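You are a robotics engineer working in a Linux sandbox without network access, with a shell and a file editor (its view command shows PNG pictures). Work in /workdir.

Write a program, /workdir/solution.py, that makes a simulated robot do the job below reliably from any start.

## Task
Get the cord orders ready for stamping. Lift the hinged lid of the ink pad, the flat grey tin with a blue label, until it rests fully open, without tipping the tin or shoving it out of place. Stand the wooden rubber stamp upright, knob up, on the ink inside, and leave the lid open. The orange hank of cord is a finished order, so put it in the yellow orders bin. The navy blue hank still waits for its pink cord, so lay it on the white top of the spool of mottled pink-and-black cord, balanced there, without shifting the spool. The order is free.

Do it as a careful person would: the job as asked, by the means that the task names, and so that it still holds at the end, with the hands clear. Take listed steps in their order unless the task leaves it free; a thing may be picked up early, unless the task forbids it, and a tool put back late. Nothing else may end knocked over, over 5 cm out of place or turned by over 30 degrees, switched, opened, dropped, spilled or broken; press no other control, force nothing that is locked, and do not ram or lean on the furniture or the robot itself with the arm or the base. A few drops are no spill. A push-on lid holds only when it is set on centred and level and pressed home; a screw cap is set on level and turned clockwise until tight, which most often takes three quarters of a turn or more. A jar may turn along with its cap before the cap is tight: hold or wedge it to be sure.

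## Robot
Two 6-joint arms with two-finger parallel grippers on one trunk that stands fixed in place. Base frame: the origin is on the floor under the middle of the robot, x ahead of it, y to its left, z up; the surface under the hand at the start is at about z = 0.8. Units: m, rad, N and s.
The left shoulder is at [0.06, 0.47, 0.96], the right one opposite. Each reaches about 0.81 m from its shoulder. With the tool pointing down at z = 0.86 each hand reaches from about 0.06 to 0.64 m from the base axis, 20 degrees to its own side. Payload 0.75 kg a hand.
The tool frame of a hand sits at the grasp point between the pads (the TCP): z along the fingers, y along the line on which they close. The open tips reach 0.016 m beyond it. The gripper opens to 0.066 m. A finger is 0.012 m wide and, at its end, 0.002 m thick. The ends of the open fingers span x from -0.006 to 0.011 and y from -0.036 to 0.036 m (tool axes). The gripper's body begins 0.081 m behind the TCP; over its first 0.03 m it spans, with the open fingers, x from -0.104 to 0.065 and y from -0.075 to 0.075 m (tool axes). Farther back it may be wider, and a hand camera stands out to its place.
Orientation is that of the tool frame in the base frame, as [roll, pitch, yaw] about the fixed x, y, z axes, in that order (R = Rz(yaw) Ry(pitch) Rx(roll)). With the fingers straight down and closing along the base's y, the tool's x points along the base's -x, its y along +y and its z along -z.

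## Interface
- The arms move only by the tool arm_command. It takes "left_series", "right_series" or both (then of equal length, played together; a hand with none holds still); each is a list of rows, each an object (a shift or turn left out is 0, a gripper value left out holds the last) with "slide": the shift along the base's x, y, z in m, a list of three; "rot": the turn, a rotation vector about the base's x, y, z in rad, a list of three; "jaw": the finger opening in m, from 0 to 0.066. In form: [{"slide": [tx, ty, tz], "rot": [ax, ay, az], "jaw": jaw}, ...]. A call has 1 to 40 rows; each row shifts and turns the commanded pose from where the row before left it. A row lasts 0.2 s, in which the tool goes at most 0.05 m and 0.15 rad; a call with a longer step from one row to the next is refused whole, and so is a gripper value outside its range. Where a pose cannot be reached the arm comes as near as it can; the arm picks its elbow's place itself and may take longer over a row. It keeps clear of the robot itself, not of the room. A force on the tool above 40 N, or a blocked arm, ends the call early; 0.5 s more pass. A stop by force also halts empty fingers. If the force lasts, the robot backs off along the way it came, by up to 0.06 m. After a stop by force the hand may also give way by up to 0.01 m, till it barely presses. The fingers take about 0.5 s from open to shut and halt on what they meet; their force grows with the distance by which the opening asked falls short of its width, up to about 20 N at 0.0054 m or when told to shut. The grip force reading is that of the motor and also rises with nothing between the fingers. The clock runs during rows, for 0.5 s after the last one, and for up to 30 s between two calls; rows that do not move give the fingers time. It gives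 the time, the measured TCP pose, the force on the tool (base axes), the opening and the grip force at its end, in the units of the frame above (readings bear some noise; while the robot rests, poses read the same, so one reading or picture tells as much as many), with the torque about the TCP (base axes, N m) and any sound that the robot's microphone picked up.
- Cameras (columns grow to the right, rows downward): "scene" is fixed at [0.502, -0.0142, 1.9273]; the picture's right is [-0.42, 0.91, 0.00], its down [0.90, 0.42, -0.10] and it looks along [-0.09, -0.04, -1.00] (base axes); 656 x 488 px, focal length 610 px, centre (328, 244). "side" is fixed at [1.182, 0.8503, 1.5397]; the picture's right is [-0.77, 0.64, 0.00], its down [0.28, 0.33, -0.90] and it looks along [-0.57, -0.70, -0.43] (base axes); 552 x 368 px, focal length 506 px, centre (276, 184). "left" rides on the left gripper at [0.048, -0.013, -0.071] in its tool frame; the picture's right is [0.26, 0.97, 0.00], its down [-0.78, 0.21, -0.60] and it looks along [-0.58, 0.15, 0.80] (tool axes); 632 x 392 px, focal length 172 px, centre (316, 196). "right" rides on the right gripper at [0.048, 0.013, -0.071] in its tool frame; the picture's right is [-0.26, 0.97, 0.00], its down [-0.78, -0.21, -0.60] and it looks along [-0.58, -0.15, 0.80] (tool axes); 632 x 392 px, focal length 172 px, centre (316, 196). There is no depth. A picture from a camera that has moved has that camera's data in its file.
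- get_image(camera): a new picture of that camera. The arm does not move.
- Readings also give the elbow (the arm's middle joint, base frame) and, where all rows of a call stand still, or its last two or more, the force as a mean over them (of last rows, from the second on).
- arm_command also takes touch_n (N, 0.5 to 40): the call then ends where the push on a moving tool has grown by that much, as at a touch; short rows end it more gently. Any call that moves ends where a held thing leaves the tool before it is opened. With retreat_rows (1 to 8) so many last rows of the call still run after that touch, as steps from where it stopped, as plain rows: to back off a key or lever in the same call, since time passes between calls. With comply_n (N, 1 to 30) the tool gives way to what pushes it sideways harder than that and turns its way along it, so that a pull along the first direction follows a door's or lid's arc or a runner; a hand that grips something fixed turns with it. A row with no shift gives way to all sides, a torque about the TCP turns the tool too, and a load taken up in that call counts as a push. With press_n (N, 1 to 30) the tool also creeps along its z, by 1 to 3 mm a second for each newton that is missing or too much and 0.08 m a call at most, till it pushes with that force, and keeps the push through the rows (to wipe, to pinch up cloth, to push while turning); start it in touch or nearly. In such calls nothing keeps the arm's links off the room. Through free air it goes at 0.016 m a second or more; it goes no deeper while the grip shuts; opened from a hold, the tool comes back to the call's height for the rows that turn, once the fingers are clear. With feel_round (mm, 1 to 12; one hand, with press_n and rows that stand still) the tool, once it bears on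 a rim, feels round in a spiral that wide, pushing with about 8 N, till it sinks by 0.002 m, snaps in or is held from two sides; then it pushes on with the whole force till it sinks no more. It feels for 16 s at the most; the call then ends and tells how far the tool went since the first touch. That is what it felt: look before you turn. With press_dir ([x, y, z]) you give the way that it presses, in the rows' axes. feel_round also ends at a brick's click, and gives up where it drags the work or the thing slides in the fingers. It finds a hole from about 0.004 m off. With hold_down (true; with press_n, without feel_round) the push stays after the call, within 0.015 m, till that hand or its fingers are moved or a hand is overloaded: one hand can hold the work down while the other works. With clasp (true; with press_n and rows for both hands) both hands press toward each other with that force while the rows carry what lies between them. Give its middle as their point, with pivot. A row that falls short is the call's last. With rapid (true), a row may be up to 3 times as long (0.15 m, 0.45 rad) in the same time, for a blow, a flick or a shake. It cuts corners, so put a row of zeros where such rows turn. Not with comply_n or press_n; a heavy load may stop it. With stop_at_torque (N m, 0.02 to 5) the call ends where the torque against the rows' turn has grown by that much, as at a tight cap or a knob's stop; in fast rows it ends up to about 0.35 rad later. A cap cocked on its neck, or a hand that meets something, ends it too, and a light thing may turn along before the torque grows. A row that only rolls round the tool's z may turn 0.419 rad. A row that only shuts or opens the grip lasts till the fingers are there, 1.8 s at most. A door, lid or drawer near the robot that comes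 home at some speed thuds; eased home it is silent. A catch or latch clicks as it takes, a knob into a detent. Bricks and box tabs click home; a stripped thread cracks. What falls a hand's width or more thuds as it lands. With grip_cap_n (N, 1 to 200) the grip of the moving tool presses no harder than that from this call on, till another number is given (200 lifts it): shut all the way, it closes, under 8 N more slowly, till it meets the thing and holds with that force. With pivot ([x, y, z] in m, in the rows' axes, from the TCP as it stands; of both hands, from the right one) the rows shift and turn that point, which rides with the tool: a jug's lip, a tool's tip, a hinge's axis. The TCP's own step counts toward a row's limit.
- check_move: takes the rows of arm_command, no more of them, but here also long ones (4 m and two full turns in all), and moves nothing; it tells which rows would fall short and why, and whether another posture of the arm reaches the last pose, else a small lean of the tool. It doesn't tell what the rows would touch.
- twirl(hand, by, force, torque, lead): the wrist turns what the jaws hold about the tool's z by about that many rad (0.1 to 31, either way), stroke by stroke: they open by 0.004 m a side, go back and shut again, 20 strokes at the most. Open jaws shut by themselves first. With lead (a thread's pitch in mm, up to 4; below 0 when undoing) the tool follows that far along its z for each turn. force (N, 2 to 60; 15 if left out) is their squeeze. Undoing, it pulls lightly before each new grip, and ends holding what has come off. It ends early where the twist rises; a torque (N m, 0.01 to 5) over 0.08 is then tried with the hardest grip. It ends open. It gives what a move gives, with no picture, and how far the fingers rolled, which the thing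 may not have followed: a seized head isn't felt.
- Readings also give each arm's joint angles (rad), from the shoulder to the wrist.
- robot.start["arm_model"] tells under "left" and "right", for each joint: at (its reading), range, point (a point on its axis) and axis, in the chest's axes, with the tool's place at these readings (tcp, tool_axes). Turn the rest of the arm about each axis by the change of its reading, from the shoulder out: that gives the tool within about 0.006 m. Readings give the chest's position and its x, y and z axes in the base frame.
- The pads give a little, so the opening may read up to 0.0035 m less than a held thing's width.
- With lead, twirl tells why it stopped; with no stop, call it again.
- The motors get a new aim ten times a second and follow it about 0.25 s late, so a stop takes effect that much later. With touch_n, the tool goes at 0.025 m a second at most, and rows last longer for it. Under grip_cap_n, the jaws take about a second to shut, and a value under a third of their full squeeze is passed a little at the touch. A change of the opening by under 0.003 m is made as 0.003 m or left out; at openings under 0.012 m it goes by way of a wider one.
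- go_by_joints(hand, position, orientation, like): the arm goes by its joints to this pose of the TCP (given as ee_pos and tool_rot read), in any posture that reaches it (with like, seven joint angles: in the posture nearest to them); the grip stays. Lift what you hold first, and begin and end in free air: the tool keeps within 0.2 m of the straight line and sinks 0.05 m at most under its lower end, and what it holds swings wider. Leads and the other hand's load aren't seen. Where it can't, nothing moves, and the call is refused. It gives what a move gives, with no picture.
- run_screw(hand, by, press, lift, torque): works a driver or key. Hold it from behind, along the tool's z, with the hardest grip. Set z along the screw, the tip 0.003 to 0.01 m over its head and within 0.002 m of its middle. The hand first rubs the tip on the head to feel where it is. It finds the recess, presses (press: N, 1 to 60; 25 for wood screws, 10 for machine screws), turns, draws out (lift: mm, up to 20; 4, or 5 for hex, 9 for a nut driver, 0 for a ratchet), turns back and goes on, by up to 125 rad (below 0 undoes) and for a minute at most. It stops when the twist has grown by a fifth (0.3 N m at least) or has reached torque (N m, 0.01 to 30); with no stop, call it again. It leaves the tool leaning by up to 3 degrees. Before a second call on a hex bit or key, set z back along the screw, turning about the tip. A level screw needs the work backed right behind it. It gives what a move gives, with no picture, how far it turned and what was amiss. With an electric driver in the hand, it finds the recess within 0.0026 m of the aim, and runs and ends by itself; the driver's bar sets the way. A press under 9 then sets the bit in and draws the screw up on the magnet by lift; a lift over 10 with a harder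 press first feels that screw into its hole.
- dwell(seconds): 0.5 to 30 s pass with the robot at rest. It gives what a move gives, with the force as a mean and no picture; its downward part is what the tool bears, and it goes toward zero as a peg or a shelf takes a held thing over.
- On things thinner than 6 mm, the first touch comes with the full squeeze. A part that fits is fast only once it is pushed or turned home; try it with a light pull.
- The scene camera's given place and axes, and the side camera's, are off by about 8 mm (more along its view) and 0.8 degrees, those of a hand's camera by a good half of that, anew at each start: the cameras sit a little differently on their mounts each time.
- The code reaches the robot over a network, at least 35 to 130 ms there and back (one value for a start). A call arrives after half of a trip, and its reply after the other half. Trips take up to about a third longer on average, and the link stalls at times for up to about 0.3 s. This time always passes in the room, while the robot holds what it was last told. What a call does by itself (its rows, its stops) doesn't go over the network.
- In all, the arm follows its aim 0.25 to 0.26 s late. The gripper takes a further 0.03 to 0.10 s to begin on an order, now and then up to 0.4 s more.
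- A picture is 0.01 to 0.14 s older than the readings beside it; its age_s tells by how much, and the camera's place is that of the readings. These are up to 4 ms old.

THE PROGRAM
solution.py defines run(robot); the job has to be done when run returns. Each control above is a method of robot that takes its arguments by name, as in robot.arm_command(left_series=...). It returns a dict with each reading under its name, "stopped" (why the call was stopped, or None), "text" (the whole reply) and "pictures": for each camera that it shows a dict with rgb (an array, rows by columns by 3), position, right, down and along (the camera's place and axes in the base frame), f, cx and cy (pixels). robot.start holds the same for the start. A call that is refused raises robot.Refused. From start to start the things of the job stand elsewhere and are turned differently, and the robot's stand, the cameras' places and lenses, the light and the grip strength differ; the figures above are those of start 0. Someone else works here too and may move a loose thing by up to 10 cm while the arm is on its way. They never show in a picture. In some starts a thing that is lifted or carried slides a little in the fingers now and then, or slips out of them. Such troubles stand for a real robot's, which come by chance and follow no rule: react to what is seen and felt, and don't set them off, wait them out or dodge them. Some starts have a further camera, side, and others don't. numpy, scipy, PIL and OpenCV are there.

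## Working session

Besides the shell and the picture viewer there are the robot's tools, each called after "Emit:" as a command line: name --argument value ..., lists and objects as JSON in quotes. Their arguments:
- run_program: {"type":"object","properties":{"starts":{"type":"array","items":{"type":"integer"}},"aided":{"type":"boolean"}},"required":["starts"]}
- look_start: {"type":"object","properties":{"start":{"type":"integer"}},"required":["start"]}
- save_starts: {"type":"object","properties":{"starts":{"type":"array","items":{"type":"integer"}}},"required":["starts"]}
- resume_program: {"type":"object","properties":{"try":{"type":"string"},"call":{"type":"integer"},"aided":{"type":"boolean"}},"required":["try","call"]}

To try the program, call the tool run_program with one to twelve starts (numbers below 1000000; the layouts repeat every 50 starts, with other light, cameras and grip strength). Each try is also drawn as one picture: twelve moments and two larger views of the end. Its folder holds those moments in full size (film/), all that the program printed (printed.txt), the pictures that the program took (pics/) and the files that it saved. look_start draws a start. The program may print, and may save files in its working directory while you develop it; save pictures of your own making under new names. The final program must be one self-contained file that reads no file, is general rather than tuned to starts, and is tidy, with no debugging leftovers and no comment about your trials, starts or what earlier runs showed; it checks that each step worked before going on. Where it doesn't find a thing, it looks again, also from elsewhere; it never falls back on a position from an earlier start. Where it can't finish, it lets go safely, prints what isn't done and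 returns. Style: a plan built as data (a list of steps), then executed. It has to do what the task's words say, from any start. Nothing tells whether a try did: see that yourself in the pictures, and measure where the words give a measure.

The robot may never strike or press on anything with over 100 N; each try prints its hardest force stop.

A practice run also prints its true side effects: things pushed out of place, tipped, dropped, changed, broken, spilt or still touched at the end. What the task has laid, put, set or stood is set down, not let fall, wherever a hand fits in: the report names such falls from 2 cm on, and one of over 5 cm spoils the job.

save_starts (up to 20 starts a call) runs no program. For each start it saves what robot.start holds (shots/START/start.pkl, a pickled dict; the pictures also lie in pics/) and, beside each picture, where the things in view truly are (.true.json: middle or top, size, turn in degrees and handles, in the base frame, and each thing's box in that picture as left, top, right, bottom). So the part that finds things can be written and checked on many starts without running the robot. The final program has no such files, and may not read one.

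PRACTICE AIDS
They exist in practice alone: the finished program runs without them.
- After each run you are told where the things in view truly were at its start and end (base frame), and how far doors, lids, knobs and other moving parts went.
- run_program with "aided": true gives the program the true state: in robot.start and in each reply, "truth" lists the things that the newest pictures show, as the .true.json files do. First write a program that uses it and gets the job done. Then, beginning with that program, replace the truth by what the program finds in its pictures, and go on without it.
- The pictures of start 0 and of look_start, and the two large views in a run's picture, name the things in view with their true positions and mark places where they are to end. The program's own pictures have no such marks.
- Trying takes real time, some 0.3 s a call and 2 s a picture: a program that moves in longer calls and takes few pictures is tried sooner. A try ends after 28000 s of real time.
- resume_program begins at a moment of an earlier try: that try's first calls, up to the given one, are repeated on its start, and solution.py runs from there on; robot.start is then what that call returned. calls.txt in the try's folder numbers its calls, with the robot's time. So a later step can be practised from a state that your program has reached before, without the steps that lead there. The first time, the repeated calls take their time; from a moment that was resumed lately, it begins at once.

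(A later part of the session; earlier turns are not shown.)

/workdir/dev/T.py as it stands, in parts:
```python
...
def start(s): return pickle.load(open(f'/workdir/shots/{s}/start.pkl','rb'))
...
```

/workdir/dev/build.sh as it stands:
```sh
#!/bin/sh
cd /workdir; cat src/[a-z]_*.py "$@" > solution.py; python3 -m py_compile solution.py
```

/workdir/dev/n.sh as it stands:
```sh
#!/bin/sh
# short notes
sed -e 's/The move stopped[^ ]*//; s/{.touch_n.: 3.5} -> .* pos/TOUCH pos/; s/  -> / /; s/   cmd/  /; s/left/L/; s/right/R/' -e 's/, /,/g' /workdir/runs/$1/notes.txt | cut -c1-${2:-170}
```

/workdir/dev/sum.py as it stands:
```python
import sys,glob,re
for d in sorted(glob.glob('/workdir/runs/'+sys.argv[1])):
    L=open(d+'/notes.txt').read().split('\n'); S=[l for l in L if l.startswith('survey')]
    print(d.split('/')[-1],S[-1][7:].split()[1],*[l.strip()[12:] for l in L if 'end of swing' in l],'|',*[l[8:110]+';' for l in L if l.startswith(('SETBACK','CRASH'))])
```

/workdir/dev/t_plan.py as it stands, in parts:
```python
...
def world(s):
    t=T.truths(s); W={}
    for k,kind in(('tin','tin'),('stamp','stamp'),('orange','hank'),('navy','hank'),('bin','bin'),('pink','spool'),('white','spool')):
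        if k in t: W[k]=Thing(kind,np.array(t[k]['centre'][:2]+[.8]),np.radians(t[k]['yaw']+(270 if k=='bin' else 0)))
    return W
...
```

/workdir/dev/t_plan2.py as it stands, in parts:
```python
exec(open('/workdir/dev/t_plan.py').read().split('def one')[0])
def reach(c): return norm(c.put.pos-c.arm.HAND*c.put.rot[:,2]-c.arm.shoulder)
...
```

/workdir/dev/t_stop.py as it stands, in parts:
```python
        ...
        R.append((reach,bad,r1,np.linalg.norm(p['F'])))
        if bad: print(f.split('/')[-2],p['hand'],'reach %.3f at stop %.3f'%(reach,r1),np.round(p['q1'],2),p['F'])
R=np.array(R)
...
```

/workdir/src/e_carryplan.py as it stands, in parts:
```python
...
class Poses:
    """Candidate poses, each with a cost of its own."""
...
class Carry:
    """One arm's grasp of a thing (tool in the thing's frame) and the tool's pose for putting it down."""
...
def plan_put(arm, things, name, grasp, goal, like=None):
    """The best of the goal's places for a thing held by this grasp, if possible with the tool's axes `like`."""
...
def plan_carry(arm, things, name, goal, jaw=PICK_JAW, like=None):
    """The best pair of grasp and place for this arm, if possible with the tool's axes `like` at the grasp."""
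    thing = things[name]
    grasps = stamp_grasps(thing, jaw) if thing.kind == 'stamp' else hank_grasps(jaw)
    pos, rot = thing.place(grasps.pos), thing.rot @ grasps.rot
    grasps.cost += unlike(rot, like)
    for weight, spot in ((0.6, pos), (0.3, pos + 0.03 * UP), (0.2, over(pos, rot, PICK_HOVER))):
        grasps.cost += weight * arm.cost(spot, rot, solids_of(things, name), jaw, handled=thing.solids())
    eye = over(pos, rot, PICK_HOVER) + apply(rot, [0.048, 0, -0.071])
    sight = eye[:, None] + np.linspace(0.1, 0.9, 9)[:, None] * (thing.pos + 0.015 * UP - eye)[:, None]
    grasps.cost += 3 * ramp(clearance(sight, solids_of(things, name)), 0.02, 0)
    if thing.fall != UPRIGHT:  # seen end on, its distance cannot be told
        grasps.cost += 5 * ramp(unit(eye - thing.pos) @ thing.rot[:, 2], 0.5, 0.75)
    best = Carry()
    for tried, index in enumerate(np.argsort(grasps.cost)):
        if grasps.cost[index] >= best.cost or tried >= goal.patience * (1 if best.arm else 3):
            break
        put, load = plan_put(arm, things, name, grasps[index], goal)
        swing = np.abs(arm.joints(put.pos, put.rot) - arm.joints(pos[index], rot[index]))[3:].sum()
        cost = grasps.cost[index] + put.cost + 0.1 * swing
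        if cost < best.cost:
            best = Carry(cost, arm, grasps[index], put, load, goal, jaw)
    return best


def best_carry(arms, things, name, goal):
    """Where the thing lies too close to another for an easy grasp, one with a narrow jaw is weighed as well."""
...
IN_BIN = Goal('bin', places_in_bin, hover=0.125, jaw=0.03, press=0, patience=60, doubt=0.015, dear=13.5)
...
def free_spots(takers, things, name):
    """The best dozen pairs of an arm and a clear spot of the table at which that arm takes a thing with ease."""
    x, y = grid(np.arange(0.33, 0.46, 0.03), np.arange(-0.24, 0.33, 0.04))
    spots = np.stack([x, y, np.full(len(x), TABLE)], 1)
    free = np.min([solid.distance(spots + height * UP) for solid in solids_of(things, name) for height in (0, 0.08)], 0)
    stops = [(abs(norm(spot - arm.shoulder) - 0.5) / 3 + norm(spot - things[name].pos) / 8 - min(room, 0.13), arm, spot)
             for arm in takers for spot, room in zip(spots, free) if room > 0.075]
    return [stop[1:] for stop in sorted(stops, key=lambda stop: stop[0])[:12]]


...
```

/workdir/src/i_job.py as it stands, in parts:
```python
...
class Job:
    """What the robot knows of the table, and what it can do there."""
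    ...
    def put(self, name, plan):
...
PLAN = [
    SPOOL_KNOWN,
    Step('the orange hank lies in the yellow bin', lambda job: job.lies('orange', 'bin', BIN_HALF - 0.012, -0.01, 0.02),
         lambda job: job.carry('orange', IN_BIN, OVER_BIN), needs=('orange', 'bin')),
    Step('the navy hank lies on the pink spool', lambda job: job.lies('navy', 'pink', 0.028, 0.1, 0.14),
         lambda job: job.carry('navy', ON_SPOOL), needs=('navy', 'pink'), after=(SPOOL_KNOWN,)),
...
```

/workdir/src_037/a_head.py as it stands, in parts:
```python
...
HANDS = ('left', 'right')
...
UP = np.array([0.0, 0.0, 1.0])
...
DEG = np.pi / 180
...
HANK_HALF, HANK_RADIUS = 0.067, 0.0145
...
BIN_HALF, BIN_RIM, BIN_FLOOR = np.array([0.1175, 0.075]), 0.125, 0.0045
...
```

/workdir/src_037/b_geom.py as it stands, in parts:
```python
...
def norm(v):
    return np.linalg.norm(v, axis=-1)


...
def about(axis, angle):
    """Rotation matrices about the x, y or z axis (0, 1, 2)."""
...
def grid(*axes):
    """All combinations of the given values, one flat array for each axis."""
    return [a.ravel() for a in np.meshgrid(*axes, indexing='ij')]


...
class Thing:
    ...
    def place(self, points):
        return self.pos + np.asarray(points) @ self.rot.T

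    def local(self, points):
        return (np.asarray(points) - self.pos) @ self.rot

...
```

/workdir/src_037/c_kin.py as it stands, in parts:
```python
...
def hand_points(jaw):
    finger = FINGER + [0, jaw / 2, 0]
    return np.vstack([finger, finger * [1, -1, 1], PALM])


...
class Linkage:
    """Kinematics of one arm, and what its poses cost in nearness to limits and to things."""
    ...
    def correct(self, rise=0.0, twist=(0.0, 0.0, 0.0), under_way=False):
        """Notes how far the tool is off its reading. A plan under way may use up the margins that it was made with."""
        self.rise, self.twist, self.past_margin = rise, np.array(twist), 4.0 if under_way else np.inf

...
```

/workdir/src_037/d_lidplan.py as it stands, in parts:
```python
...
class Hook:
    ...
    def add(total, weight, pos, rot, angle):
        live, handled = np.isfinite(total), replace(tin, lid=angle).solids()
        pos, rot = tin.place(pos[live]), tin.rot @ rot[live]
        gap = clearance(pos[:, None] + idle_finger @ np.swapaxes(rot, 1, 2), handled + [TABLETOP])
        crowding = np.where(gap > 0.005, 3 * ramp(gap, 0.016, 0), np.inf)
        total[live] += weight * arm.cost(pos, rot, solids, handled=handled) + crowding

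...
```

Emit:
run_program --starts '[85,86,87,88,89,90,91,92,93,144]' --aided true

```text
start 85: the program ran to its end; ended at 262 s after 136 calls; force stops 0; side effects: none; picture: runs/041_start85/film.png
truly, at the start (base frame, m): ink pad's lid middle [0.44, 0.05, 0.818], turned to -0.0 degrees (shut 0.0, open 130.0); rubber stamp middle [0.264, 0.11, 0.839], turned 69.0 degrees; ink pad middle [0.445, 0.049, 0.808], turned -102.0 degrees; orange hank of cord middle [0.283, -0.172, 0.815], turned -17.0 degrees; order bin middle [0.586, -0.267, 0.862], turned -88.0 degrees; navy blue hank of cord middle [0.353, 0.315, 0.815], turned 123.0 degrees; pink camouflage cord spool middle [0.59, -0.02, 0.859], turned 80.0 degrees; pink camouflage cord end middle [0.543, 0.011, 0.804]; white cord spool middle [0.597, 0.166, 0.856], turned -90.0 degrees
truly, at the end (base frame, m): ink pad's lid middle [0.508, 0.035, 0.849], turned to 129.6 degrees (shut 0.0, open 130.0); rubber stamp middle [0.445, 0.052, 0.853], turned 78.0 degrees; ink pad middle [0.447, 0.048, 0.808], turned -102.0 degrees; orange hank of cord middle [0.554, -0.269, 0.819], turned 1.0 degrees; order bin middle [0.586, -0.267, 0.863], turned -88.0 degrees; navy blue hank of cord middle [0.586, -0.019, 0.93], turned -47.0 degrees; pink camouflage cord spool middle [0.59, -0.021, 0.859], turned 80.0 degrees; scale's ON key middle [0.563, -0.485, 0.838], slid to -0.0 (shut 0.0, open 0.004); scale's ZERO key middle [0.563, -0.513, 0.838], slid to -0.0 (shut 0.0, open 0.004); scale's gram and metre key middle [0.563, -0.541, 0.838], slid to -0.0 (shut 0.0, open 0.004)
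truly, parts that move: ink pad's lid turns from 0 (shut) to 130 (open) degrees: -0 at the start, -0 to 130 on the way, 129.6 at the end; scale's ON key slides from 0 (shut) to 4 (open) mm: -0 at the start, -0 to -0 on the way, -0 at the end; scale's ZERO key slides from 0 (shut) to 4 (open) mm: -0 at the start, -0 to -0 on the way, -0 at the end; scale's gram and metre key slides from 0 (shut) to 4 (open) mm: -0 at the start, -0 to -0 on the way, -0 at the end; scale pan slides from -2 (shut) to 8 (open) mm: -0 at the start, -0 to -0 on the way, -0 at the end
All done.

start 86: the program ran to its end; ended at 409 s after 211 calls; force stops 0; side effects: none; picture: runs/041_start86/film.png
truly, at the start (base frame, m): ink pad's lid middle [0.371, 0.177, 0.818], turned to -0.0 degrees (shut 0.0, open 130.0); rubber stamp middle [0.282, 0.155, 0.839], turned 88.0 degrees; ink pad middle [0.376, 0.18, 0.808], turned -56.0 degrees; orange hank of cord middle [0.356, -0.051, 0.815], turned 161.0 degrees; order bin middle [0.574, -0.156, 0.862], turned 99.0 degrees; navy blue hank of cord middle [0.496, 0.351, 0.815], turned -79.0 degrees; pink camouflage cord spool middle [0.555, 0.061, 0.859], turned -138.0 degrees; white cord spool middle [0.597, 0.266, 0.856], turned -90.0 degrees; scale's gram and metre key middle [0.563, -0.441, 0.838], slid to -0.0 (shut 0.0, open 0.004); scale's ZERO key middle [0.563, -0.413, 0.838], slid to -0.0 (shut 0.0, open 0.004); scale's ON key middle [0.563, -0.385, 0.838], slid to -0.0 (shut 0.0, open 0.004)
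truly, at the end (base frame, m): ink pad's lid middle [0.386, 0.252, 0.849], turned to 130.0 degrees (shut 0.0, open 130.0); rubber stamp middle [0.334, 0.213, 0.853], turned 131.0 degrees; ink pad middle [0.335, 0.215, 0.808], turned -54.0 degrees; orange hank of cord middle [0.551, -0.159, 0.819], turned -172.0 degrees; order bin middle [0.575, -0.156, 0.863], turned 99.0 degrees; navy blue hank of cord middle [0.552, 0.06, 0.93], turned -42.0 degrees; pink camouflage cord spool middle [0.555, 0.061, 0.859], turned -137.0 degrees; scale's gram and metre key middle [0.563, -0.441, 0.838], slid to -0.0 (shut 0.0, open 0.004); scale's ZERO key middle [0.563, -0.413, 0.838], slid to -0.0 (shut 0.0, open 0.004); scale's ON key middle [0.563, -0.385, 0.838], slid to -0.0 (shut 0.0, open 0.004)
truly, parts that move: ink pad's lid turns from 0 (shut) to 130 (open) degrees: -0 at the start, -0 to 130 on the way, 130 at the end; scale's gram and metre key slides from 0 (shut) to 4 (open) mm: -0 at the start, -0 to -0 on the way, -0 at the end; scale's ZERO key slides from 0 (shut) to 4 (open) mm: -0 at the start, -0 to -0 on the way, -0 at the end; scale's ON key slides from 0 (shut) to 4 (open) mm: -0 at the start, -0 to -0 on the way, -0 at the end; sealer's switch slides from 0 (shut) to 16 (open) mm: 0 at the start, 0 to 0 on the way, 0 at the end; scale pan slides from -2 (shut) to 8 (open) mm: -0 at the start, -0 to -0 on the way, -0 at the end
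Setback: the right arm stays [0.004 0.002 0.009] off its aim
Setback: the tin is not where it was seen
All done.

start 87: the program ran to its end; ended at 263 s after 138 calls; force stops 0; side effects: none; picture: runs/041_start87/film.png
truly, at the start (base frame, m): ink pad's lid middle [0.273, 0.082, 0.818], turned to -0.0 degrees (shut 0.0, open 130.0); rubber stamp middle [0.447, 0.204, 0.839], turned -148.0 degrees; ink pad middle [0.27, 0.078, 0.808], turned 138.0 degrees; orange hank of cord middle [0.272, -0.098, 0.815], turned -6.0 degrees; order bin middle [0.542, -0.242, 0.862], turned 91.0 degrees; navy blue hank of cord middle [0.318, 0.277, 0.815], turned -59.0 degrees; pink camouflage cord spool middle [0.558, -0.006, 0.859], turned -124.0 degrees; white cord spool middle [0.597, 0.216, 0.856], turned -90.0 degrees; pink camouflage cord end middle [0.588, -0.053, 0.804]
truly, at the end (base frame, m): ink pad's lid middle [0.226, 0.03, 0.849], turned to 130.0 degrees (shut 0.0, open 130.0); rubber stamp middle [0.27, 0.079, 0.853], turned 138.0 degrees; ink pad middle [0.268, 0.077, 0.808], turned 138.0 degrees; orange hank of cord middle [0.53, -0.245, 0.819], turned 1.0 degrees; order bin middle [0.542, -0.242, 0.863], turned 91.0 degrees; navy blue hank of cord middle [0.561, -0.005, 0.93], turned -27.0 degrees; pink camouflage cord spool middle [0.558, -0.006, 0.859], turned -124.0 degrees; scale's ZERO key middle [0.563, -0.463, 0.838], slid to -0.0 (shut 0.0, open 0.004); scale's gram and metre key middle [0.563, -0.491, 0.838], slid to -0.0 (shut 0.0, open 0.004); scale's ON key middle [0.563, -0.435, 0.838], slid to -0.0 (shut 0.0, open 0.004)
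truly, parts that move: ink pad's lid turns from 0 (shut) to 130 (open) degrees: -0 at the start, -0 to 130 on the way, 130 at the end; scale's ZERO key slides from 0 (shut) to 4 (open) mm: -0 at the start, -0 to -0 on the way, -0 at the end; scale's gram and metre key slides from 0 (shut) to 4 (open) mm: -0 at the start, -0 to -0 on the way, -0 at the end; scale's ON key slides from 0 (shut) to 4 (open) mm: -0 at the start, -0 to -0 on the way, -0 at the end; scale pan slides from -2 (shut) to 8 (open) mm: -0 at the start, -0 to -0 on the way, -0 at the end
All done.

start 88: the program ran to its end; ended at 253 s after 129 calls; force stops 0; side effects: none; picture: runs/041_start88/film.png
truly, at the start (base frame, m): ink pad's lid middle [0.452, -0.001, 0.818], turned to -0.0 degrees (shut 0.0, open 130.0); rubber stamp middle [0.319, 0.107, 0.839], turned -94.0 degrees; ink pad middle [0.45, -0.006, 0.808], turned 157.0 degrees; orange hank of cord middle [0.42, -0.171, 0.815], turned 110.0 degrees; order bin middle [0.647, -0.21, 0.862], turned 98.0 degrees; navy blue hank of cord middle [0.489, 0.197, 0.815], turned 177.0 degrees; pink camouflage cord spool middle [0.623, 0.042, 0.859], turned 174.0 degrees; white cord spool middle [0.647, 0.216, 0.856], turned -90.0 degrees
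truly, at the end (base frame, m): ink pad's lid middle [0.425, -0.069, 0.849], turned to 130.0 degrees (shut 0.0, open 130.0); rubber stamp middle [0.451, -0.003, 0.853], turned -24.0 degrees; ink pad middle [0.449, -0.011, 0.808], turned 158.0 degrees; orange hank of cord middle [0.603, -0.217, 0.819], turned -174.0 degrees; order bin middle [0.647, -0.21, 0.863], turned 98.0 degrees; navy blue hank of cord middle [0.621, 0.038, 0.93], turned 151.0 degrees; pink camouflage cord spool middle [0.623, 0.041, 0.859], turned 174.0 degrees
truly, parts that move: ink pad's lid turns from 0 (shut) to 130 (open) degrees: -0 at the start, -0 to 130 on the way, 130 at the end; scale's ZERO key slides from 0 (shut) to 4 (open) mm: -0 at the start, -0 to -0 on the way, -0 at the end; scale's ON key slides from 0 (shut) to 4 (open) mm: -0 at the start, -0 to -0 on the way, -0 at the end; scale's gram and metre key slides from 0 (shut) to 4 (open) mm: -0 at the start, -0 to -0 on the way, -0 at the end; scale pan slides from -2 (shut) to 8 (open) mm: -0 at the start, -0 to -0 on the way, -0 at the end
All done.

start 89: the program ran to its end; ended at 335 s after 169 calls; force stops 0; side effects: none; picture: runs/041_start89/film.png
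truly, at the start (base frame, m): ink pad's lid middle [0.393, -0.093, 0.818], turned to -0.0 degrees (shut 0.0, open 130.0); rubber stamp middle [0.449, 0.116, 0.839], turned 88.0 degrees; ink pad middle [0.388, -0.093, 0.808], turned 85.0 degrees; orange hank of cord middle [0.331, -0.226, 0.815], turned 158.0 degrees; order bin middle [0.608, -0.276, 0.862], turned 98.0 degrees; navy blue hank of cord middle [0.352, 0.201, 0.815], turned -24.0 degrees; pink camouflage cord spool middle [0.542, -0.071, 0.859], turned 172.0 degrees; pink camouflage cord end middle [0.513, -0.119, 0.804]; white cord spool middle [0.597, 0.166, 0.856], turned -90.0 degrees
truly, at the end (base frame, m): ink pad's lid middle [0.315, -0.087, 0.849], turned to 129.6 degrees (shut 0.0, open 130.0); rubber stamp middle [0.382, -0.09, 0.853], turned 85.0 degrees; ink pad middle [0.377, -0.094, 0.808], turned 84.0 degrees; orange hank of cord middle [0.584, -0.288, 0.819], turned -171.0 degrees; order bin middle [0.61, -0.276, 0.863], turned 98.0 degrees; navy blue hank of cord middle [0.537, -0.07, 0.93], turned -59.0 degrees; pink camouflage cord spool middle [0.542, -0.071, 0.859], turned 172.0 degrees; scale's ON key middle [0.563, -0.485, 0.838], slid to -0.0 (shut 0.0, open 0.004); scale's ZERO key middle [0.563, -0.513, 0.838], slid to -0.0 (shut 0.0, open 0.004); scale's gram and metre key middle [0.563, -0.541, 0.838], slid to -0.0 (shut 0.0, open 0.004)
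truly, parts that move: ink pad's lid turns from 0 (shut) to 130 (open) degrees: -0 at the start, -0 to 129.6 on the way, 129.6 at the end; scale's ON key slides from 0 (shut) to 4 (open) mm: -0 at the start, -0 to -0 on the way, -0 at the end; scale's ZERO key slides from 0 (shut) to 4 (open) mm: -0 at the start, -0 to -0 on the way, -0 at the end; scale's gram and metre key slides from 0 (shut) to 4 (open) mm: -0 at the start, -0 to -0 on the way, -0 at the end; scale pan slides from -2 (shut) to 8 (open) mm: -0 at the start, -0 to -0 on the way, -0 at the end
Setback: the orange is not where it was seen
All done.

start 90: the program ran to its end; ended at 309 s after 163 calls; force stops 1, the hardest at 40 N; side effects: none; picture: runs/041_start90/film.png
truly, at the start (base frame, m): ink pad's lid middle [0.32, 0.086, 0.818], turned to -0.0 degrees (shut 0.0, open 130.0); rubber stamp middle [0.326, 0.198, 0.839], turned 118.0 degrees; ink pad middle [0.325, 0.087, 0.808], turned -77.0 degrees; orange hank of cord middle [0.381, -0.071, 0.815], turned -106.0 degrees; order bin middle [0.569, -0.095, 0.862], turned 87.0 degrees; navy blue hank of cord middle [0.414, 0.35, 0.815], turned -153.0 degrees; pink camouflage cord spool middle [0.587, 0.069, 0.859], turned -126.0 degrees; white cord spool middle [0.597, 0.266, 0.856], turned -90.0 degrees
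truly, at the end (base frame, m): ink pad's lid middle [0.388, 0.101, 0.849], turned to 130.0 degrees (shut 0.0, open 130.0); rubber stamp middle [0.319, 0.089, 0.853], turned 98.0 degrees; ink pad middle [0.327, 0.087, 0.808], turned -77.0 degrees; orange hank of cord middle [0.528, -0.094, 0.819], turned 175.0 degrees; order bin middle [0.569, -0.095, 0.862], turned 87.0 degrees; navy blue hank of cord middle [0.585, 0.075, 0.93], turned 155.0 degrees; pink camouflage cord spool middle [0.588, 0.068, 0.859], turned -126.0 degrees; scale's gram and metre key middle [0.563, -0.441, 0.838], slid to -0.0 (shut 0.0, open 0.004); scale's ZERO key middle [0.563, -0.413, 0.838], slid to -0.0 (shut 0.0, open 0.004); scale's ON key middle [0.563, -0.385, 0.838], slid to -0.0 (shut 0.0, open 0.004); sealer's switch middle [0.582, -0.654, 0.858], slid to 0.0 (shut 0.0, open 0.016)
truly, parts that move: ink pad's lid turns from 0 (shut) to 130 (open) degrees: -0 at the start, -0 to 130 on the way, 130 at the end; scale's gram and metre key slides from 0 (shut) to 4 (open) mm: -0 at the start, -0 to -0 on the way, -0 at the end; scale's ZERO key slides from 0 (shut) to 4 (open) mm: -0 at the start, -0 to -0 on the way, -0 at the end; scale's ON key slides from 0 (shut) to 4 (open) mm: -0 at the start, -0 to -0 on the way, -0 at the end; scale pan slides from -2 (shut) to 8 (open) mm: -0 at the start, -0 to -0 on the way, -0 at the end; sealer's switch slides from 0 (shut) to 16 (open) mm: 0 at the start, 0 to 0 on the way, 0 at the end
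All done.

start 91: the program ran to its end; ended at 251 s after 129 calls; force stops 0; side effects: none; picture: runs/041_start91/film.png
truly, at the start (base frame, m): ink pad's lid middle [0.433, 0.142, 0.818], turned to -0.0 degrees (shut 0.0, open 130.0); rubber stamp middle [0.323, 0.215, 0.839], turned -110.0 degrees; ink pad middle [0.438, 0.144, 0.808], turned -63.0 degrees; orange hank of cord middle [0.313, -0.021, 0.815], turned 134.0 degrees; order bin middle [0.586, -0.131, 0.862], turned 158.0 degrees; navy blue hank of cord middle [0.453, 0.34, 0.815], turned 119.0 degrees; pink camouflage cord spool middle [0.615, 0.095, 0.859], turned -175.0 degrees; white cord spool middle [0.647, 0.266, 0.856], turned -90.0 degrees; scale's gram and metre key middle [0.613, -0.441, 0.838], slid to -0.0 (shut 0.0, open 0.004)
truly, at the end (base frame, m): ink pad's lid middle [0.497, 0.173, 0.849], turned to 130.0 degrees (shut 0.0, open 130.0); rubber stamp middle [0.439, 0.144, 0.853], turned -64.0 degrees; ink pad middle [0.44, 0.146, 0.808], turned -64.0 degrees; orange hank of cord middle [0.566, -0.17, 0.819], turned 68.0 degrees; order bin middle [0.586, -0.131, 0.863], turned 158.0 degrees; navy blue hank of cord middle [0.615, 0.099, 0.93], turned 137.0 degrees; pink camouflage cord spool middle [0.615, 0.095, 0.859], turned -175.0 degrees
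truly, parts that move: ink pad's lid turns from 0 (shut) to 130 (open) degrees: -0 at the start, -0 to 130 on the way, 130 at the end; scale's gram and metre key slides from 0 (shut) to 4 (open) mm: -0 at the start, -0 to -0 on the way, -0 at the end; scale's ON key slides from 0 (shut) to 4 (open) mm: -0 at the start, -0 to -0 on the way, -0 at the end; scale pan slides from -2 (shut) to 8 (open) mm: -0 at the start, -0 to -0 on the way, -0 at the end; jig's sliding post slides from 0 (shut) to 80 (open) mm: 0 at the start, 0 to 0 on the way, 0 at the end
All done.

start 92: the program ran to its end; ended at 312 s after 163 calls; force stops 0; side effects: none; picture: runs/041_start92/film.png
truly, at the start (base frame, m): ink pad's lid middle [0.467, 0.039, 0.818], turned to -0.0 degrees (shut 0.0, open 130.0); rubber stamp middle [0.378, 0.179, 0.839], turned 32.0 degrees; ink pad middle [0.466, 0.044, 0.808], turned 10.0 degrees; orange hank of cord middle [0.319, -0.159, 0.815], turned 105.0 degrees; order bin middle [0.572, -0.211, 0.862], turned -95.0 degrees; navy blue hank of cord middle [0.433, 0.354, 0.815], turned -80.0 degrees; pink camouflage cord spool middle [0.6, -0.059, 0.859], turned 81.0 degrees; pink camouflage cord end middle [0.553, -0.029, 0.804]; white cord spool middle [0.597, 0.216, 0.856], turned -90.0 degrees
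truly, at the end (base frame, m): ink pad's lid middle [0.454, 0.114, 0.849], turned to 129.9 degrees (shut 0.0, open 130.0); rubber stamp middle [0.465, 0.051, 0.853], turned 9.0 degrees; ink pad middle [0.463, 0.052, 0.808], turned 8.0 degrees; orange hank of cord middle [0.566, -0.217, 0.819], turned 177.0 degrees; order bin middle [0.573, -0.21, 0.863], turned -95.0 degrees; navy blue hank of cord middle [0.601, -0.057, 0.93], turned -136.0 degrees; pink camouflage cord spool middle [0.6, -0.059, 0.859], turned 81.0 degrees; scale's ZERO key middle [0.563, -0.463, 0.838], slid to -0.0 (shut 0.0, open 0.004); scale's gram and metre key middle [0.563, -0.491, 0.838], slid to -0.0 (shut 0.0, open 0.004); scale's ON key middle [0.563, -0.435, 0.838], slid to -0.0 (shut 0.0, open 0.004)
truly, parts that move: ink pad's lid turns from 0 (shut) to 130 (open) degrees: -0 at the start, -0 to 130 on the way, 129.9 at the end; scale's ZERO key slides from 0 (shut) to 4 (open) mm: -0 at the start, -0 to -0 on the way, -0 at the end; scale's gram and metre key slides from 0 (shut) to 4 (open) mm: -0 at the start, -0 to -0 on the way, -0 at the end; scale's ON key slides from 0 (shut) to 4 (open) mm: -0 at the start, -0 to -0 on the way, -0 at the end; scale pan slides from -2 (shut) to 8 (open) mm: -0 at the start, -0 to -0 on the way, -0 at the end
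All done.

start 93: the program ran to its end; ended at 261 s after 134 calls; force stops 0; side effects: none; picture: runs/041_start93/film.png
truly, at the start (base frame, m): ink pad's lid middle [0.408, -0.04, 0.818], turned to -0.0 degrees (shut 0.0, open 130.0); rubber stamp middle [0.288, 0.086, 0.839], turned -1.0 degrees; ink pad middle [0.413, -0.04, 0.808], turned -91.0 degrees; orange hank of cord middle [0.275, -0.166, 0.815], turned 10.0 degrees; order bin middle [0.531, -0.219, 0.862], turned 98.0 degrees; navy blue hank of cord middle [0.431, 0.332, 0.815], turned 24.0 degrees; pink camouflage cord spool middle [0.597, 0.046, 0.859], turned 177.0 degrees; white cord spool middle [0.597, 0.216, 0.856], turned -90.0 degrees
truly, at the end (base frame, m): ink pad's lid middle [0.478, -0.04, 0.849], turned to 129.9 degrees (shut 0.0, open 130.0); rubber stamp middle [0.411, -0.037, 0.853], turned -90.0 degrees; ink pad middle [0.416, -0.04, 0.808], turned -91.0 degrees; orange hank of cord middle [0.533, -0.22, 0.819], turned 10.0 degrees; order bin middle [0.532, -0.219, 0.863], turned 98.0 degrees; navy blue hank of cord middle [0.595, 0.046, 0.93], turned -43.0 degrees; pink camouflage cord spool middle [0.597, 0.046, 0.859], turned 177.0 degrees; scale's ZERO key middle [0.563, -0.463, 0.838], slid to -0.0 (shut 0.0, open 0.004); scale's gram and metre key middle [0.563, -0.491, 0.838], slid to -0.0 (shut 0.0, open 0.004); scale's ON key middle [0.563, -0.435, 0.838], slid to -0.0 (shut 0.0, open 0.004)
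truly, parts that move: ink pad's lid turns from 0 (shut) to 130 (open) degrees: -0 at the start, -0 to 130 on the way, 129.9 at the end; scale's ZERO key slides from 0 (shut) to 4 (open) mm: -0 at the start, -0 to -0 on the way, -0 at the end; scale's gram and metre key slides from 0 (shut) to 4 (open) mm: -0 at the start, -0 to -0 on the way, -0 at the end; scale's ON key slides from 0 (shut) to 4 (open) mm: -0 at the start, -0 to -0 on the way, -0 at the end; scale pan slides from -2 (shut) to 8 (open) mm: -0 at the start, -0 to -0 on the way, -0 at the end
All done.

start 144: the program ran to its end; ended at 553 s after 252 calls; force stops 0; side effects: none; picture: runs/041_start144/film.png
truly, at the start (base frame, m): ink pad's lid middle [0.278, 0.084, 0.818], turned to -0.0 degrees (shut 0.0, open 130.0); rubber stamp middle [0.317, 0.22, 0.839], turned 37.0 degrees; ink pad middle [0.276, 0.079, 0.808], turned 164.0 degrees; orange hank of cord middle [0.333, -0.111, 0.815], turned -160.0 degrees; order bin middle [0.646, -0.145, 0.862], turned -8.0 degrees; navy blue hank of cord middle [0.458, 0.338, 0.815], turned 140.0 degrees; pink camouflage cord spool middle [0.548, 0.129, 0.859], turned -179.0 degrees; pink camouflage cord end middle [0.527, 0.077, 0.804]; white cord spool middle [0.597, 0.266, 0.856], turned -90.0 degrees
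truly, at the end (base frame, m): ink pad's lid middle [0.258, 0.014, 0.849], turned to 128.9 degrees (shut 0.0, open 130.0); rubber stamp middle [0.276, 0.081, 0.853], turned -16.0 degrees; ink pad middle [0.274, 0.074, 0.808], turned 165.0 degrees; orange hank of cord middle [0.656, -0.184, 0.819], turned -114.0 degrees; order bin middle [0.646, -0.145, 0.863], turned -8.0 degrees; navy blue hank of cord middle [0.544, 0.129, 0.93], turned 139.0 degrees; pink camouflage cord spool middle [0.548, 0.129, 0.859], turned -179.0 degrees; scale's gram and metre key middle [0.563, -0.441, 0.838], slid to -0.0 (shut 0.0, open 0.004); scale's ZERO key middle [0.563, -0.413, 0.838], slid to -0.0 (shut 0.0, open 0.004); scale's ON key middle [0.563, -0.385, 0.838], slid to -0.0 (shut 0.0, open 0.004)
truly, parts that move: ink pad's lid turns from 0 (shut) to 130 (open) degrees: -0 at the start, -0 to 128.9 on the way, 128.9 at the end; scale's gram and metre key slides from 0 (shut) to 4 (open) mm: -0 at the start, -0 to -0 on the way, -0 at the end; scale's ZERO key slides from 0 (shut) to 4 (open) mm: -0 at the start, -0 to -0 on the way, -0 at the end; scale's ON key slides from 0 (shut) to 4 (open) mm: -0 at the start, -0 to -0 on the way, -0 at the end; scale pan slides from -2 (shut) to 8 (open) mm: -0 at the start, -0 to -0 on the way, -0 at the end
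Setback: no way to put the orange down was found
Setback: no way to put the orange down was found
All done.
```

```bash
cd /workdir && export OMP_NUM_THREADS=1 OPENBLAS_NUM_THREADS=1; python3 dev/sum.py '041*'; sh dev/n.sh 041_start86 150 | grep -B9 -A3 "SETBACK"; sh dev/n.sh 041_start144 130 | grep -A1 "r bin"
```

```text
041_start144 t552  lid 128.8 tilt 0 | no way to put the orange down was found; no way to put the orange down was found;
041_start85 t261  lid 130.0 tilt 4 |
041_start86 t409  lid 130.0 tilt 2 | the right arm stays [0.004 0.002 0.009] off its aim; the tin is not where it was seen;
041_start87 t263  lid 130.0 tilt 3 |
041_start88 t253  lid 130.0 tilt 6 |
041_start89 t334  lid 128.0 tilt 0 | the orange is not where it was seen;
041_start90 t308  lid 130.0 tilt 3 |
041_start91 t250  lid 130.0 tilt 2 |
041_start92 t311  lid 130.0 tilt 4 |
041_start93 t261  lid 130.0 tilt 5 |
  look#3 r orange [-2  8 -4] [1 2 2 0] q0.84 n344 w0.0659
  look#4 r orange [ 1  0 -3] [0 2 2 0] q0.71 n440 w0.0659
   R 0.052  pos [0.3415,-0.0469,0.8585] w 0.0518 F [0.9,3.2,5.5] 
   R -1 TOUCH pos [0.3412,-0.0495,0.8214] w 0.0518 F [2.9,6.1,-1.7] 
   R 0  pos [0.3424,-0.0407,0.8283] w 0.0194 F [4.1,8.3,-0.3] 
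  held#5 w0.0194
  held#6 w0.0194
  look#7 r bin [0 2 0] [ 0 -1  2  0] q0.74 n292 w0.0194
  held#8 w0.0194
SETBACK the R arm stays [0.004 0.002 0.009] off its aim
  held#9 w0.0194
   R -1 TOUCH pos [0.3397,-0.0461,0.8324] w 0.0194 F [-0.2,-2.5,-2.5] 
   R -1 TOUCH pos [0.3399,-0.0458,0.8277] w 0.0194 F [1.2,0.0,-0.3] 
--
   L 0  pos [0.2819,0.1557,0.8574] w 0.0266 F [-6.4,10.5,-0.1] 
  held#27 w0.0266
  held#28 w0.0266
   L -1 TOUCH pos [0.3286,0.0013,0.8573] w 0.0266 F [-4.6,6.5,-2.4] 
   L 0.056  pos [0.328,0.0023,0.858] w 0.0558 F [1.4,-1.9,0.8] 
survey#29 t284 ti(376,180,808)-2+8 st(327,-1,839)-2+9 or(551,-159,819)-4+9 na(552,60,930)+0+6 bi(575,-156,863)-4+7 pi(555,61,859)-1+7 lid 0/-0.0 S2
== the ink pad's lid rests fully open
  look#30 l tin [3 5 7] [ 0  2 -4  3] q0.82 n644 w0.0659
  look#31 l tin [ 19 -10   6] [ 1  0 -6  0] q0.44 n868 w0.0659
SETBACK the tin is not where it was seen
survey#32 t313 ti(332,213,808)-1+8 st(327,-1,839)-2+9 or(551,-159,819)-4+9 na(552,60,930)+0+6 bi(575,-156,863)-4+7 pi(555,61,859)-1+7 lid 0/-0.0 S2
== the ink pad's lid rests fully open
  look#33 l tin [2 5 6] [ 1  1 -4  2] q0.81 n664 w0.0659
  look#12 r bin [-4  1  1] [1 0 1 0] q0.98 n196 w0.0192
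SETBACK no way to put the orange down was found
--
  look#20 r bin [-5  2  1] [2 0 2 0] q1.00 n360 w0.0195
SETBACK no way to put the orange down was found
--
  look#27 r bin [-1  1  1] [2 1 1 0] q0.94 n356 w0.0192
  held#28 w0.0192
```

```bash
cd /workdir && export OMP_NUM_THREADS=1 OPENBLAS_NUM_THREADS=1; cat > dev/t_bin.py <<'E'
exec(open('/workdir/dev/t_plan.py').read().split('def one')[0])
def mk(yaws,xs,ys,rolls,pitches):
  def places(bin_, grasp):
    yaw, x, y, roll, pitch = grid(np.add.outer([0, 180], yaws).ravel() * DEG,xs,ys,np.array(rolls) * DEG, np.array(pitches) * DEG)
    rot = about(2, yaw) @ about(1, pitch) @ about(0, roll)
    dip = 0.055 * np.abs(pitch)
    pos = np.stack([x, y, BIN_FLOOR + HANK_RADIUS + dip], 1) - HANK_RADIUS * rot[..., 2]
    hand = hand_points(IN_BIN.jaw)
    hand = grasp.pos + hand[(hand[:, 2] < -0.03) & (hand[:, 2] > -0.1)] @ grasp.rot.T
    hand = pos[:, None] + hand @ np.swapaxes(rot, 1, 2)
    over_wall = np.abs((np.abs(hand[..., :2]) - BIN_HALF).max(-1)) < 0.0105
    gap = np.maximum(np.where(over_wall, BIN_RIM + 0.0045 - hand[..., 2], 0).max(1), 0)
    cost = 2.5 * ((gap + dip) / 0.02) ** 2 + 60 * gap + 10 * np.abs(x) + np.abs(roll)
    cost[gap + dip >= 0.046] = np.inf
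    return Poses(bin_.place(pos + gap[:, None] * UP), bin_.rot @ rot, cost)
  return replace(IN_BIN,places=places)
X=[0,-.02,.02,-.036,.036]; Y=[0,-.01,.01,-.02,.02]; P=np.arange(-24,25,6)
V=dict(base=IN_BIN,yaw=mk([0,-15,15,-30,30,-45,45],X,Y,[0,-7,7],P),roll=mk([0,-15,15],X,Y,[0,-12,12,-24,24,-36,36],P),y=mk([0,-15,15],X,Y+[-.03,.03,-.04,.04],[0,-7,7],P))
for s in map(int,sys.argv[1:]):
    W=world(s); A=[Linkage(T.start(s),h) for h in HANDS]; b=W['bin']
    print(s,'shoulder',A[1].shoulder,b.local(A[1].shoulder))
    for k,g in V.items():
        t0=time.time(); c=best_carry(A[1:],W,'orange',g)
        if not c.arm: print('  ',k,'INF',round(time.time()-t0)); continue
        R=c.put.rot@c.grasp.rot.T; p=c.put.pos-R@c.grasp.pos+R@(HANK_RADIUS*UP)
        print('  ',k,'cost %.1f g%.1f jaw %.3f'%(c.cost,c.grasp.cost,c.jaw),'at',b.local(p),'ypr',Rotation.from_matrix(b.rot.T@R).as_euler('ZYX',degrees=True).round(),'toolz',c.put.rot[:,2],'reach %.3f'%norm(c.put.pos-.2*c.put.rot[:,2]-c.arm.shoulder),round(time.time()-t0),flush=True)
E
python3 dev/t_bin.py 44 33 8 40
```

```text
44 shoulder [ 0.06 -0.47  0.96] [ 0.403 -0.535  0.16 ]
   base INF 15
   yaw cost 18.8 g1.7 jaw 0.037 at [ 0.036 -0.     0.057] ypr [-45.  24.   0.] toolz [ 0.447  0.337 -0.829] reach 0.588 31
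   roll cost 20.6 g2.1 jaw 0.037 at [0.02 0.02 0.06] ypr [  0. -24.  24.] toolz [ 0.368  0.085 -0.926] reach 0.586 35
   y INF 27
33 shoulder [ 0.06 -0.47  0.96] [ 0.241 -0.595  0.16 ]
   base cost 19.7 g8.4 jaw 0.037 at [0.02  0.02  0.047] ypr [  0. -24.   0.] toolz [ 0.273  0.171 -0.947] reach 0.582 3
   yaw cost 18.7 g7.6 jaw 0.037 at [-0.036  0.01   0.042] ypr [ 45. -24.   7.] toolz [ 0.423  0.245 -0.872] reach 0.586 8
   roll cost 19.7 g8.4 jaw 0.037 at [0.02  0.02  0.047] ypr [  0. -24.   0.] toolz [ 0.273  0.171 -0.947] reach 0.582 8
   y cost 19.7 g8.4 jaw 0.037 at [0.02  0.02  0.047] ypr [  0. -24.   0.] toolz [ 0.273  0.171 -0.947] reach 0.582 6
8 shoulder [ 0.06 -0.47  0.96] [-0.602 -0.26   0.16 ]
   base cost 13.3 g0.9 jaw 0.052 at [-0.036 -0.     0.051] ypr [-0. 18. -0.] toolz [ 0.205  0.036 -0.978] reach 0.578 3
   yaw cost 13.3 g0.9 jaw 0.052 at [-0.036 -0.     0.051] ypr [-0. 18. -0.] toolz [ 0.205  0.036 -0.978] reach 0.578 6
   roll cost 13.3 g0.9 jaw 0.052 at [-0.036 -0.     0.051] ypr [-0. 18. -0.] toolz [ 0.205  0.036 -0.978] reach 0.578 6
   y cost 13.3 g0.9 jaw 0.052 at [-0.036 -0.     0.051] ypr [-0. 18. -0.] toolz [ 0.205  0.036 -0.978] reach 0.578 5
40 shoulder [ 0.06 -0.47  0.96] [-0.495 -0.393  0.16 ]
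   base cost 13.1 g3.0 jaw 0.052 at [-0.036 -0.     0.047] ypr [  0. -24.  -7.] toolz [ 0.243  0.043 -0.969] reach 0.580 2
   yaw cost 13.1 g3.0 jaw 0.052 at [-0.036 -0.     0.047] ypr [  0. -24.  -7.] toolz [ 0.243  0.043 -0.969] reach 0.580 5
   roll cost 10.7 g2.2 jaw 0.052 at [-0.036 -0.     0.038] ypr [180. -18. -12.] toolz [ 0.036  0.032 -0.999] reach 0.589 5
   y cost 13.1 g3.0 jaw 0.052 at [-0.036 -0.     0.047] ypr [  0. -24.  -7.] toolz [ 0.243  0.043 -0.969] reach 0.580 4
```

```bash
cd /workdir && export OMP_NUM_THREADS=1 OPENBLAS_NUM_THREADS=1; python3 - <<'E'
import sys; sys.path.insert(0,'dev'); from ed import sub
sub('e','''    """Poses for a hank along the bin, as low as the hand, which is wider than the bin, can bring it."""
    yaw, x, y, roll, pitch = grid(np.add.outer([0, 180], [0, -15, 15]).ravel() * DEG,
                                  [0, -0.02, 0.02, -0.036, 0.036], [0, -0.01, 0.01, -0.02, 0.02],
                                  np.array([0, -7, 7]) * DEG, np.arange(-24, 25, 6) * DEG)
    rot = about(2, yaw) @ about(1, pitch) @ about(0, roll)
''','''    """Poses for a hank in the bin, as low as the hand, which is wider than the bin, can bring it."""
    poses = np.array(grid([0, np.pi], np.arange(-45, 46, 15) * DEG, [0, -0.02, 0.02, -0.036, 0.036],
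                          [0, -0.01, 0.01, -0.02, 0.02], np.radians([0, -9, 9, -22, 22]), np.arange(-24, 25, 6) * DEG))
    flip, skew, x, y, roll, pitch = poses[:, np.abs(poses[3]) + HANK_HALF * np.abs(np.sin(poses[1])) < 0.05]
    rot = about(2, flip + skew) @ about(1, pitch) @ about(0, roll)
''')
sub('e','10 * np.abs(x) + np.abs(roll)\n','10 * np.abs(x) + 10 * roll ** 2 + 2 * skew ** 2\n')
E
cat > dev/t_bin2.py <<'E'
exec(open('/workdir/dev/t_plan.py').read().split('def one')[0])
for s in map(int,sys.argv[1:]):
    W=world(s); A=[Linkage(T.start(s),h) for h in HANDS]; b=W['bin']
    t0=time.time(); c=best_carry(A,W,'orange',IN_BIN)
    if not c.arm: print(s,'INF',round(time.time()-t0)); continue
    R=c.put.rot@c.grasp.rot.T; p=c.put.pos-R@c.grasp.pos+R@(HANK_RADIUS*UP)
    print(s,'cost %.1f g%.1f jaw %.3f'%(c.cost,c.grasp.cost,c.jaw),'at',b.local(p),'ypr',Rotation.from_matrix(b.rot.T@R).as_euler('ZYX',degrees=True).round(),'reach %.3f'%norm(c.put.pos-.2*c.put.rot[:,2]-c.arm.shoulder),round(time.time()-t0),flush=True)
E
python3 dev/t_bin2.py 44 33 8 40 10 12 26 6 9 17 38 41 0 4 13 36
```

```text
44 cost 20.0 g1.7 jaw 0.037 at [ 0.036 -0.     0.057] ypr [-45.  24.   0.] reach 0.588 53
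33 cost 19.7 g8.4 jaw 0.037 at [0.02  0.02  0.047] ypr [  0. -24.   0.] reach 0.582 30
8 cost 13.3 g0.9 jaw 0.052 at [-0.036 -0.     0.051] ypr [-0. 18. -0.] reach 0.578 15
40 cost 12.4 g2.2 jaw 0.052 at [-0.036 -0.     0.044] ypr [180. -12.  -9.] reach 0.580 8
10 cost 11.8 g1.7 jaw 0.052 at [0.036 0.    0.044] ypr [180.  12.  -9.] reach 0.585 15
12 cost 10.4 g0.9 jaw 0.052 at [0.036 0.    0.044] ypr [180.  24.   0.] reach 0.587 6
26 cost 11.3 g5.0 jaw 0.037 at [0.02  0.    0.036] ypr [ 0. 18. -9.] reach 0.514 15
6 cost 9.1 g1.5 jaw 0.052 at [0.02  0.    0.042] ypr [  0. -24.  -0.] reach 0.585 17
9 cost 10.2 g1.9 jaw 0.052 at [-0.036  0.     0.042] ypr [ 0. 24.  9.] reach 0.587 17
17 cost 9.6 g2.4 jaw 0.052 at [-0.036  0.     0.037] ypr [180. -18.   9.] reach 0.582 9
38 cost 9.8 g1.2 jaw 0.052 at [-0.036  0.     0.044] ypr [180. -24.   0.] reach 0.579 9
41 cost 9.2 g0.7 jaw 0.052 at [-0.036 -0.     0.041] ypr [ 0. 18.  0.] reach 0.584 20
0 cost 6.8 g1.1 jaw 0.052 at [-0.02  -0.     0.042] ypr [-0. 24.  0.] reach 0.544 11
4 cost 5.9 g0.9 jaw 0.052 at [0.    0.    0.039] ypr [180. -18.   0.] reach 0.523 18
13 cost 5.8 g0.7 jaw 0.052 at [0.    0.    0.039] ypr [180.  18.   0.] reach 0.535 16
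36 cost 6.9 g0.7 jaw 0.052 at [-0.02   0.     0.039] ypr [180. -18.   0.] reach 0.572 20
```

```bash
cd /workdir && export OMP_NUM_THREADS=1 OPENBLAS_NUM_THREADS=1; python3 - <<'E'
import sys; sys.path.insert(0,'dev'); from ed import sub
sub('e','''    hand = pos[:, None] + hand @ np.swapaxes(rot, 1, 2)
    over_wall = np.abs((np.abs(hand[..., :2]) - BIN_HALF).max(-1)) < 0.0105
    gap = np.maximum(np.where(over_wall, BIN_RIM + 0.0045 - hand[..., 2], 0).max(1), 0)
''','''    along, across, up = (pos[:, [i]] + rot[:, i] @ hand.T for i in range(3))
    over_wall = np.abs(np.maximum(np.abs(along) - BIN_HALF[0], np.abs(across) - BIN_HALF[1])) < 0.0105
    gap = np.maximum(np.where(over_wall, BIN_RIM + 0.0045 - up, 0).max(1), 0)
''')
sub('e','''    cost[gap + dip >= 0.046] = np.inf
    return Poses(bin_.place(pos + gap[:, None] * UP), bin_.rot @ rot, cost)
''','''    return Poses(bin_.place(pos + gap[:, None] * UP), bin_.rot @ rot, cost)[gap + dip < 0.046]
''')
E
python3 -m cProfile -s tottime dev/t_bin2.py 4 44 | head -24
```

```text
         609151 function calls (592976 primitive calls) in 3.129 seconds

   Ordered by: internal time

   ncalls  tottime  percall  cumtime  percall filename:lineno(function)
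       60    1.021    0.017    2.076    0.035 <string>:562(places_in_bin)
      240    0.713    0.003    0.713    0.003 <string>:572(<genexpr>)
     1695    0.196    0.000    0.196    0.000 {method 'reduce' of 'numpy.ufunc' objects}
     6772    0.128    0.000    0.144    0.000 <string>:66(about)
    69/66    0.104    0.002    0.108    0.002 {built-in method _imp.create_dynamic}
       60    0.069    0.001    2.299    0.038 <string>:624(plan_put)
      762    0.068    0.000    0.068    0.000 {method 'read' of '_io.BufferedReader' objects}
    414/1    0.060    0.000    3.131    3.131 {built-in method builtins.exec}
      385    0.059    0.000    0.059    0.000 {built-in method marshal.loads}
      385    0.021    0.000    0.081    0.000 <frozen importlib._bootstrap_external>:779(_compile_bytecode)
      301    0.019    0.000    0.045    0.000 <string>:242(inverse)
        7    0.018    0.003    0.034    0.005 <string>:201(clearance)
    69/54    0.017    0.000    0.063    0.001 {built-in method _imp.exec_dynamic}
     1428    0.016    0.000    0.041    0.000 <string>:142(place)
     6787    0.013    0.000    0.013    0.000 {built-in method numpy.zeros}
      764    0.012    0.000    0.012    0.000 {built-in method _io.open_code}
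  625/587    0.012    0.000    0.040    0.000 {built-in method builtins.__build_class__}
      454    0.010    0.000    0.011    0.000 shape_base.py:380(stack)
     2856    0.010    0.000    0.042    0.000 <string>:138(rot)
```

```bash
cd /workdir && export OMP_NUM_THREADS=1 OPENBLAS_NUM_THREADS=1; python3 - <<'E'
import sys; sys.path.insert(0,'dev'); from ed import sub
sub('e','''    return Poses(bin_.place(pos + gap[:, None] * UP), bin_.rot @ rot, cost)[gap + dip < 0.046]
''','''    cost[gap + dip >= 0.046] = np.inf
    return Poses(bin_.place(pos + gap[:, None] * UP), bin_.rot @ rot, cost)
''')
E
python3 -m cProfile -s tottime dev/t_bin2.py 4 44 2>&1 | head -18
```

```text
4 cost 5.9 g0.9 jaw 0.052 at [0.    0.    0.039] ypr [180. -18.   0.] reach 0.523 10
44 cost 20.0 g1.7 jaw 0.037 at [ 0.036 -0.     0.057] ypr [-45.  24.   0.] reach 0.588 19
         1423097 function calls (1406902 primitive calls) in 29.134 seconds

   Ordered by: internal time

   ncalls  tottime  percall  cumtime  percall filename:lineno(function)
      675   10.174    0.015   20.447    0.030 <string>:562(places_in_bin)
     2700    6.737    0.002    6.737    0.002 <string>:572(<genexpr>)
    24800    3.142    0.000    3.142    0.000 {method 'reduce' of 'numpy.ufunc' objects}
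      408    1.812    0.004    3.442    0.008 <string>:201(clearance)
    76646    1.498    0.000    1.653    0.000 <string>:66(about)
      675    1.318    0.002   27.951    0.041 <string>:625(plan_put)
      201    0.617    0.003    4.164    0.021 <string>:277(room)
     2061    0.358    0.000    0.361    0.000 <string>:86(apply)
     3393    0.224    0.000    0.549    0.000 <string>:242(inverse)
      687    0.185    0.000    0.185    0.000 <string>:600(over)
    15813    0.171    0.000    0.454    0.000 <string>:142(place)
```

```bash
cd /workdir && export OMP_NUM_THREADS=1 OPENBLAS_NUM_THREADS=1; python3 - <<'E'
import sys; sys.path.insert(0,'dev'); from ed import sub
sub('e','''    thing = things[name]
    grasps = stamp_grasps''','''    if goal.target and norm(things[goal.target].pos - arm.shoulder) > 0.82:
        return Carry()
    thing = things[name]
    grasps = stamp_grasps''')
E
cat > dev/t_bin3.py <<'E'
exec(open('/workdir/dev/t_plan.py').read().split('def one')[0])
rng=np.random.default_rng(0)
for s in map(int,sys.argv[1:]):
  for k in range(3):
    W=world(s); A=[Linkage(T.start(s),h) for h in HANDS]; d=np.r_[rng.normal(0,.005,2),0]
    for t in W.values(): t.pos=t.pos+d
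    t0=time.time(); c=best_carry(A,W,'orange',IN_BIN); o='direct'
    if not c.arm: print(s,'INF'); continue
    bad=0; cs=[]
    for j in range(40):
        V=copy.deepcopy(W); d=np.r_[rng.normal(0,.005,2),0]
        for t in V.values(): t.pos=t.pos+d
        c.arm.correct(rng.normal(0,.003),rng.normal(0,2*DEG,3),True)
        p,_=plan_put(c.arm,V,'orange',c.grasp,IN_BIN,like=c.put.rot); bad+=not np.isfinite(p.cost); cs.append(p.cost)
    print(s,'cost %.1f g%.1f'%(c.cost,c.grasp.cost),'bad',bad,'/40 median %.1f'%np.median(cs),round(time.time()-t0),flush=True)
E
python3 dev/t_bin3.py 44 33 8 40 10
```

```text
44 cost 20.0 g1.7 bad 3 /40 median 16.4 12
44 INF
44 INF
33 cost 20.0 g8.3 bad 0 /40 median 9.2 5
33 cost 20.4 g8.3 bad 2 /40 median 12.5 4
33 cost 19.6 g8.4 bad 0 /40 median 9.2 5
8 cost 10.5 g0.9 bad 0 /40 median 9.8 7
8 cost 12.9 g0.7 bad 0 /40 median 12.5 7
8 cost 12.8 g0.7 bad 0 /40 median 11.6 4
40 cost 10.5 g2.2 bad 0 /40 median 8.9 5
40 cost 12.2 g3.9 bad 0 /40 median 7.7 5
40 cost 12.9 g2.1 bad 0 /40 median 10.7 4
10 cost 10.0 g0.9 bad 0 /40 median 8.8 4
10 cost 12.3 g2.0 bad 1 /40 median 9.9 4
10 cost 12.2 g1.7 bad 1 /40 median 10.7 3
```

```bash
cd /workdir && cat dev/x_over.py; grep -l "OVER_BIN)" runs/*/solution.py | head -50 | tr '\n' ' ' | cut -c1-300; echo; for f in $(grep -lF "$(tail -1 dev/x_over.py)" runs/*/solution.py); do echo $f; done
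```

```text
_carry=Job.carry
def carry(self,name,*goals):
    far=self.things['bin'].pos[1]>-.15 and abs(np.cos(self.things['bin'].yaw))<.5
    _carry(self,name,*(goals[1:] if far else goals))
Job.carry=carry
del PLAN[2:]
runs/029_start110/solution.py runs/029_start33/solution.py runs/030_start110/solution.py runs/031_start22/solution.py runs/032_start203/solution.py runs/032_start205/solution.py runs/032_start209/solution.py runs/032_start211/solution.py runs/032_start212/solution.py runs/032_start217/solution.py ru

runs/029_start110/solution.py
runs/029_start33/solution.py
```

```bash
cd /workdir && cat > dev/x_over.py <<'E'

_carry=Job.carry
def carry(self,name,*goals): _carry(self,name,*goals[1:])
Job.carry=carry
del PLAN[2:]
E
sh dev/build.sh dev/x_log.py dev/x_over.py
```

```text
(no output)
```

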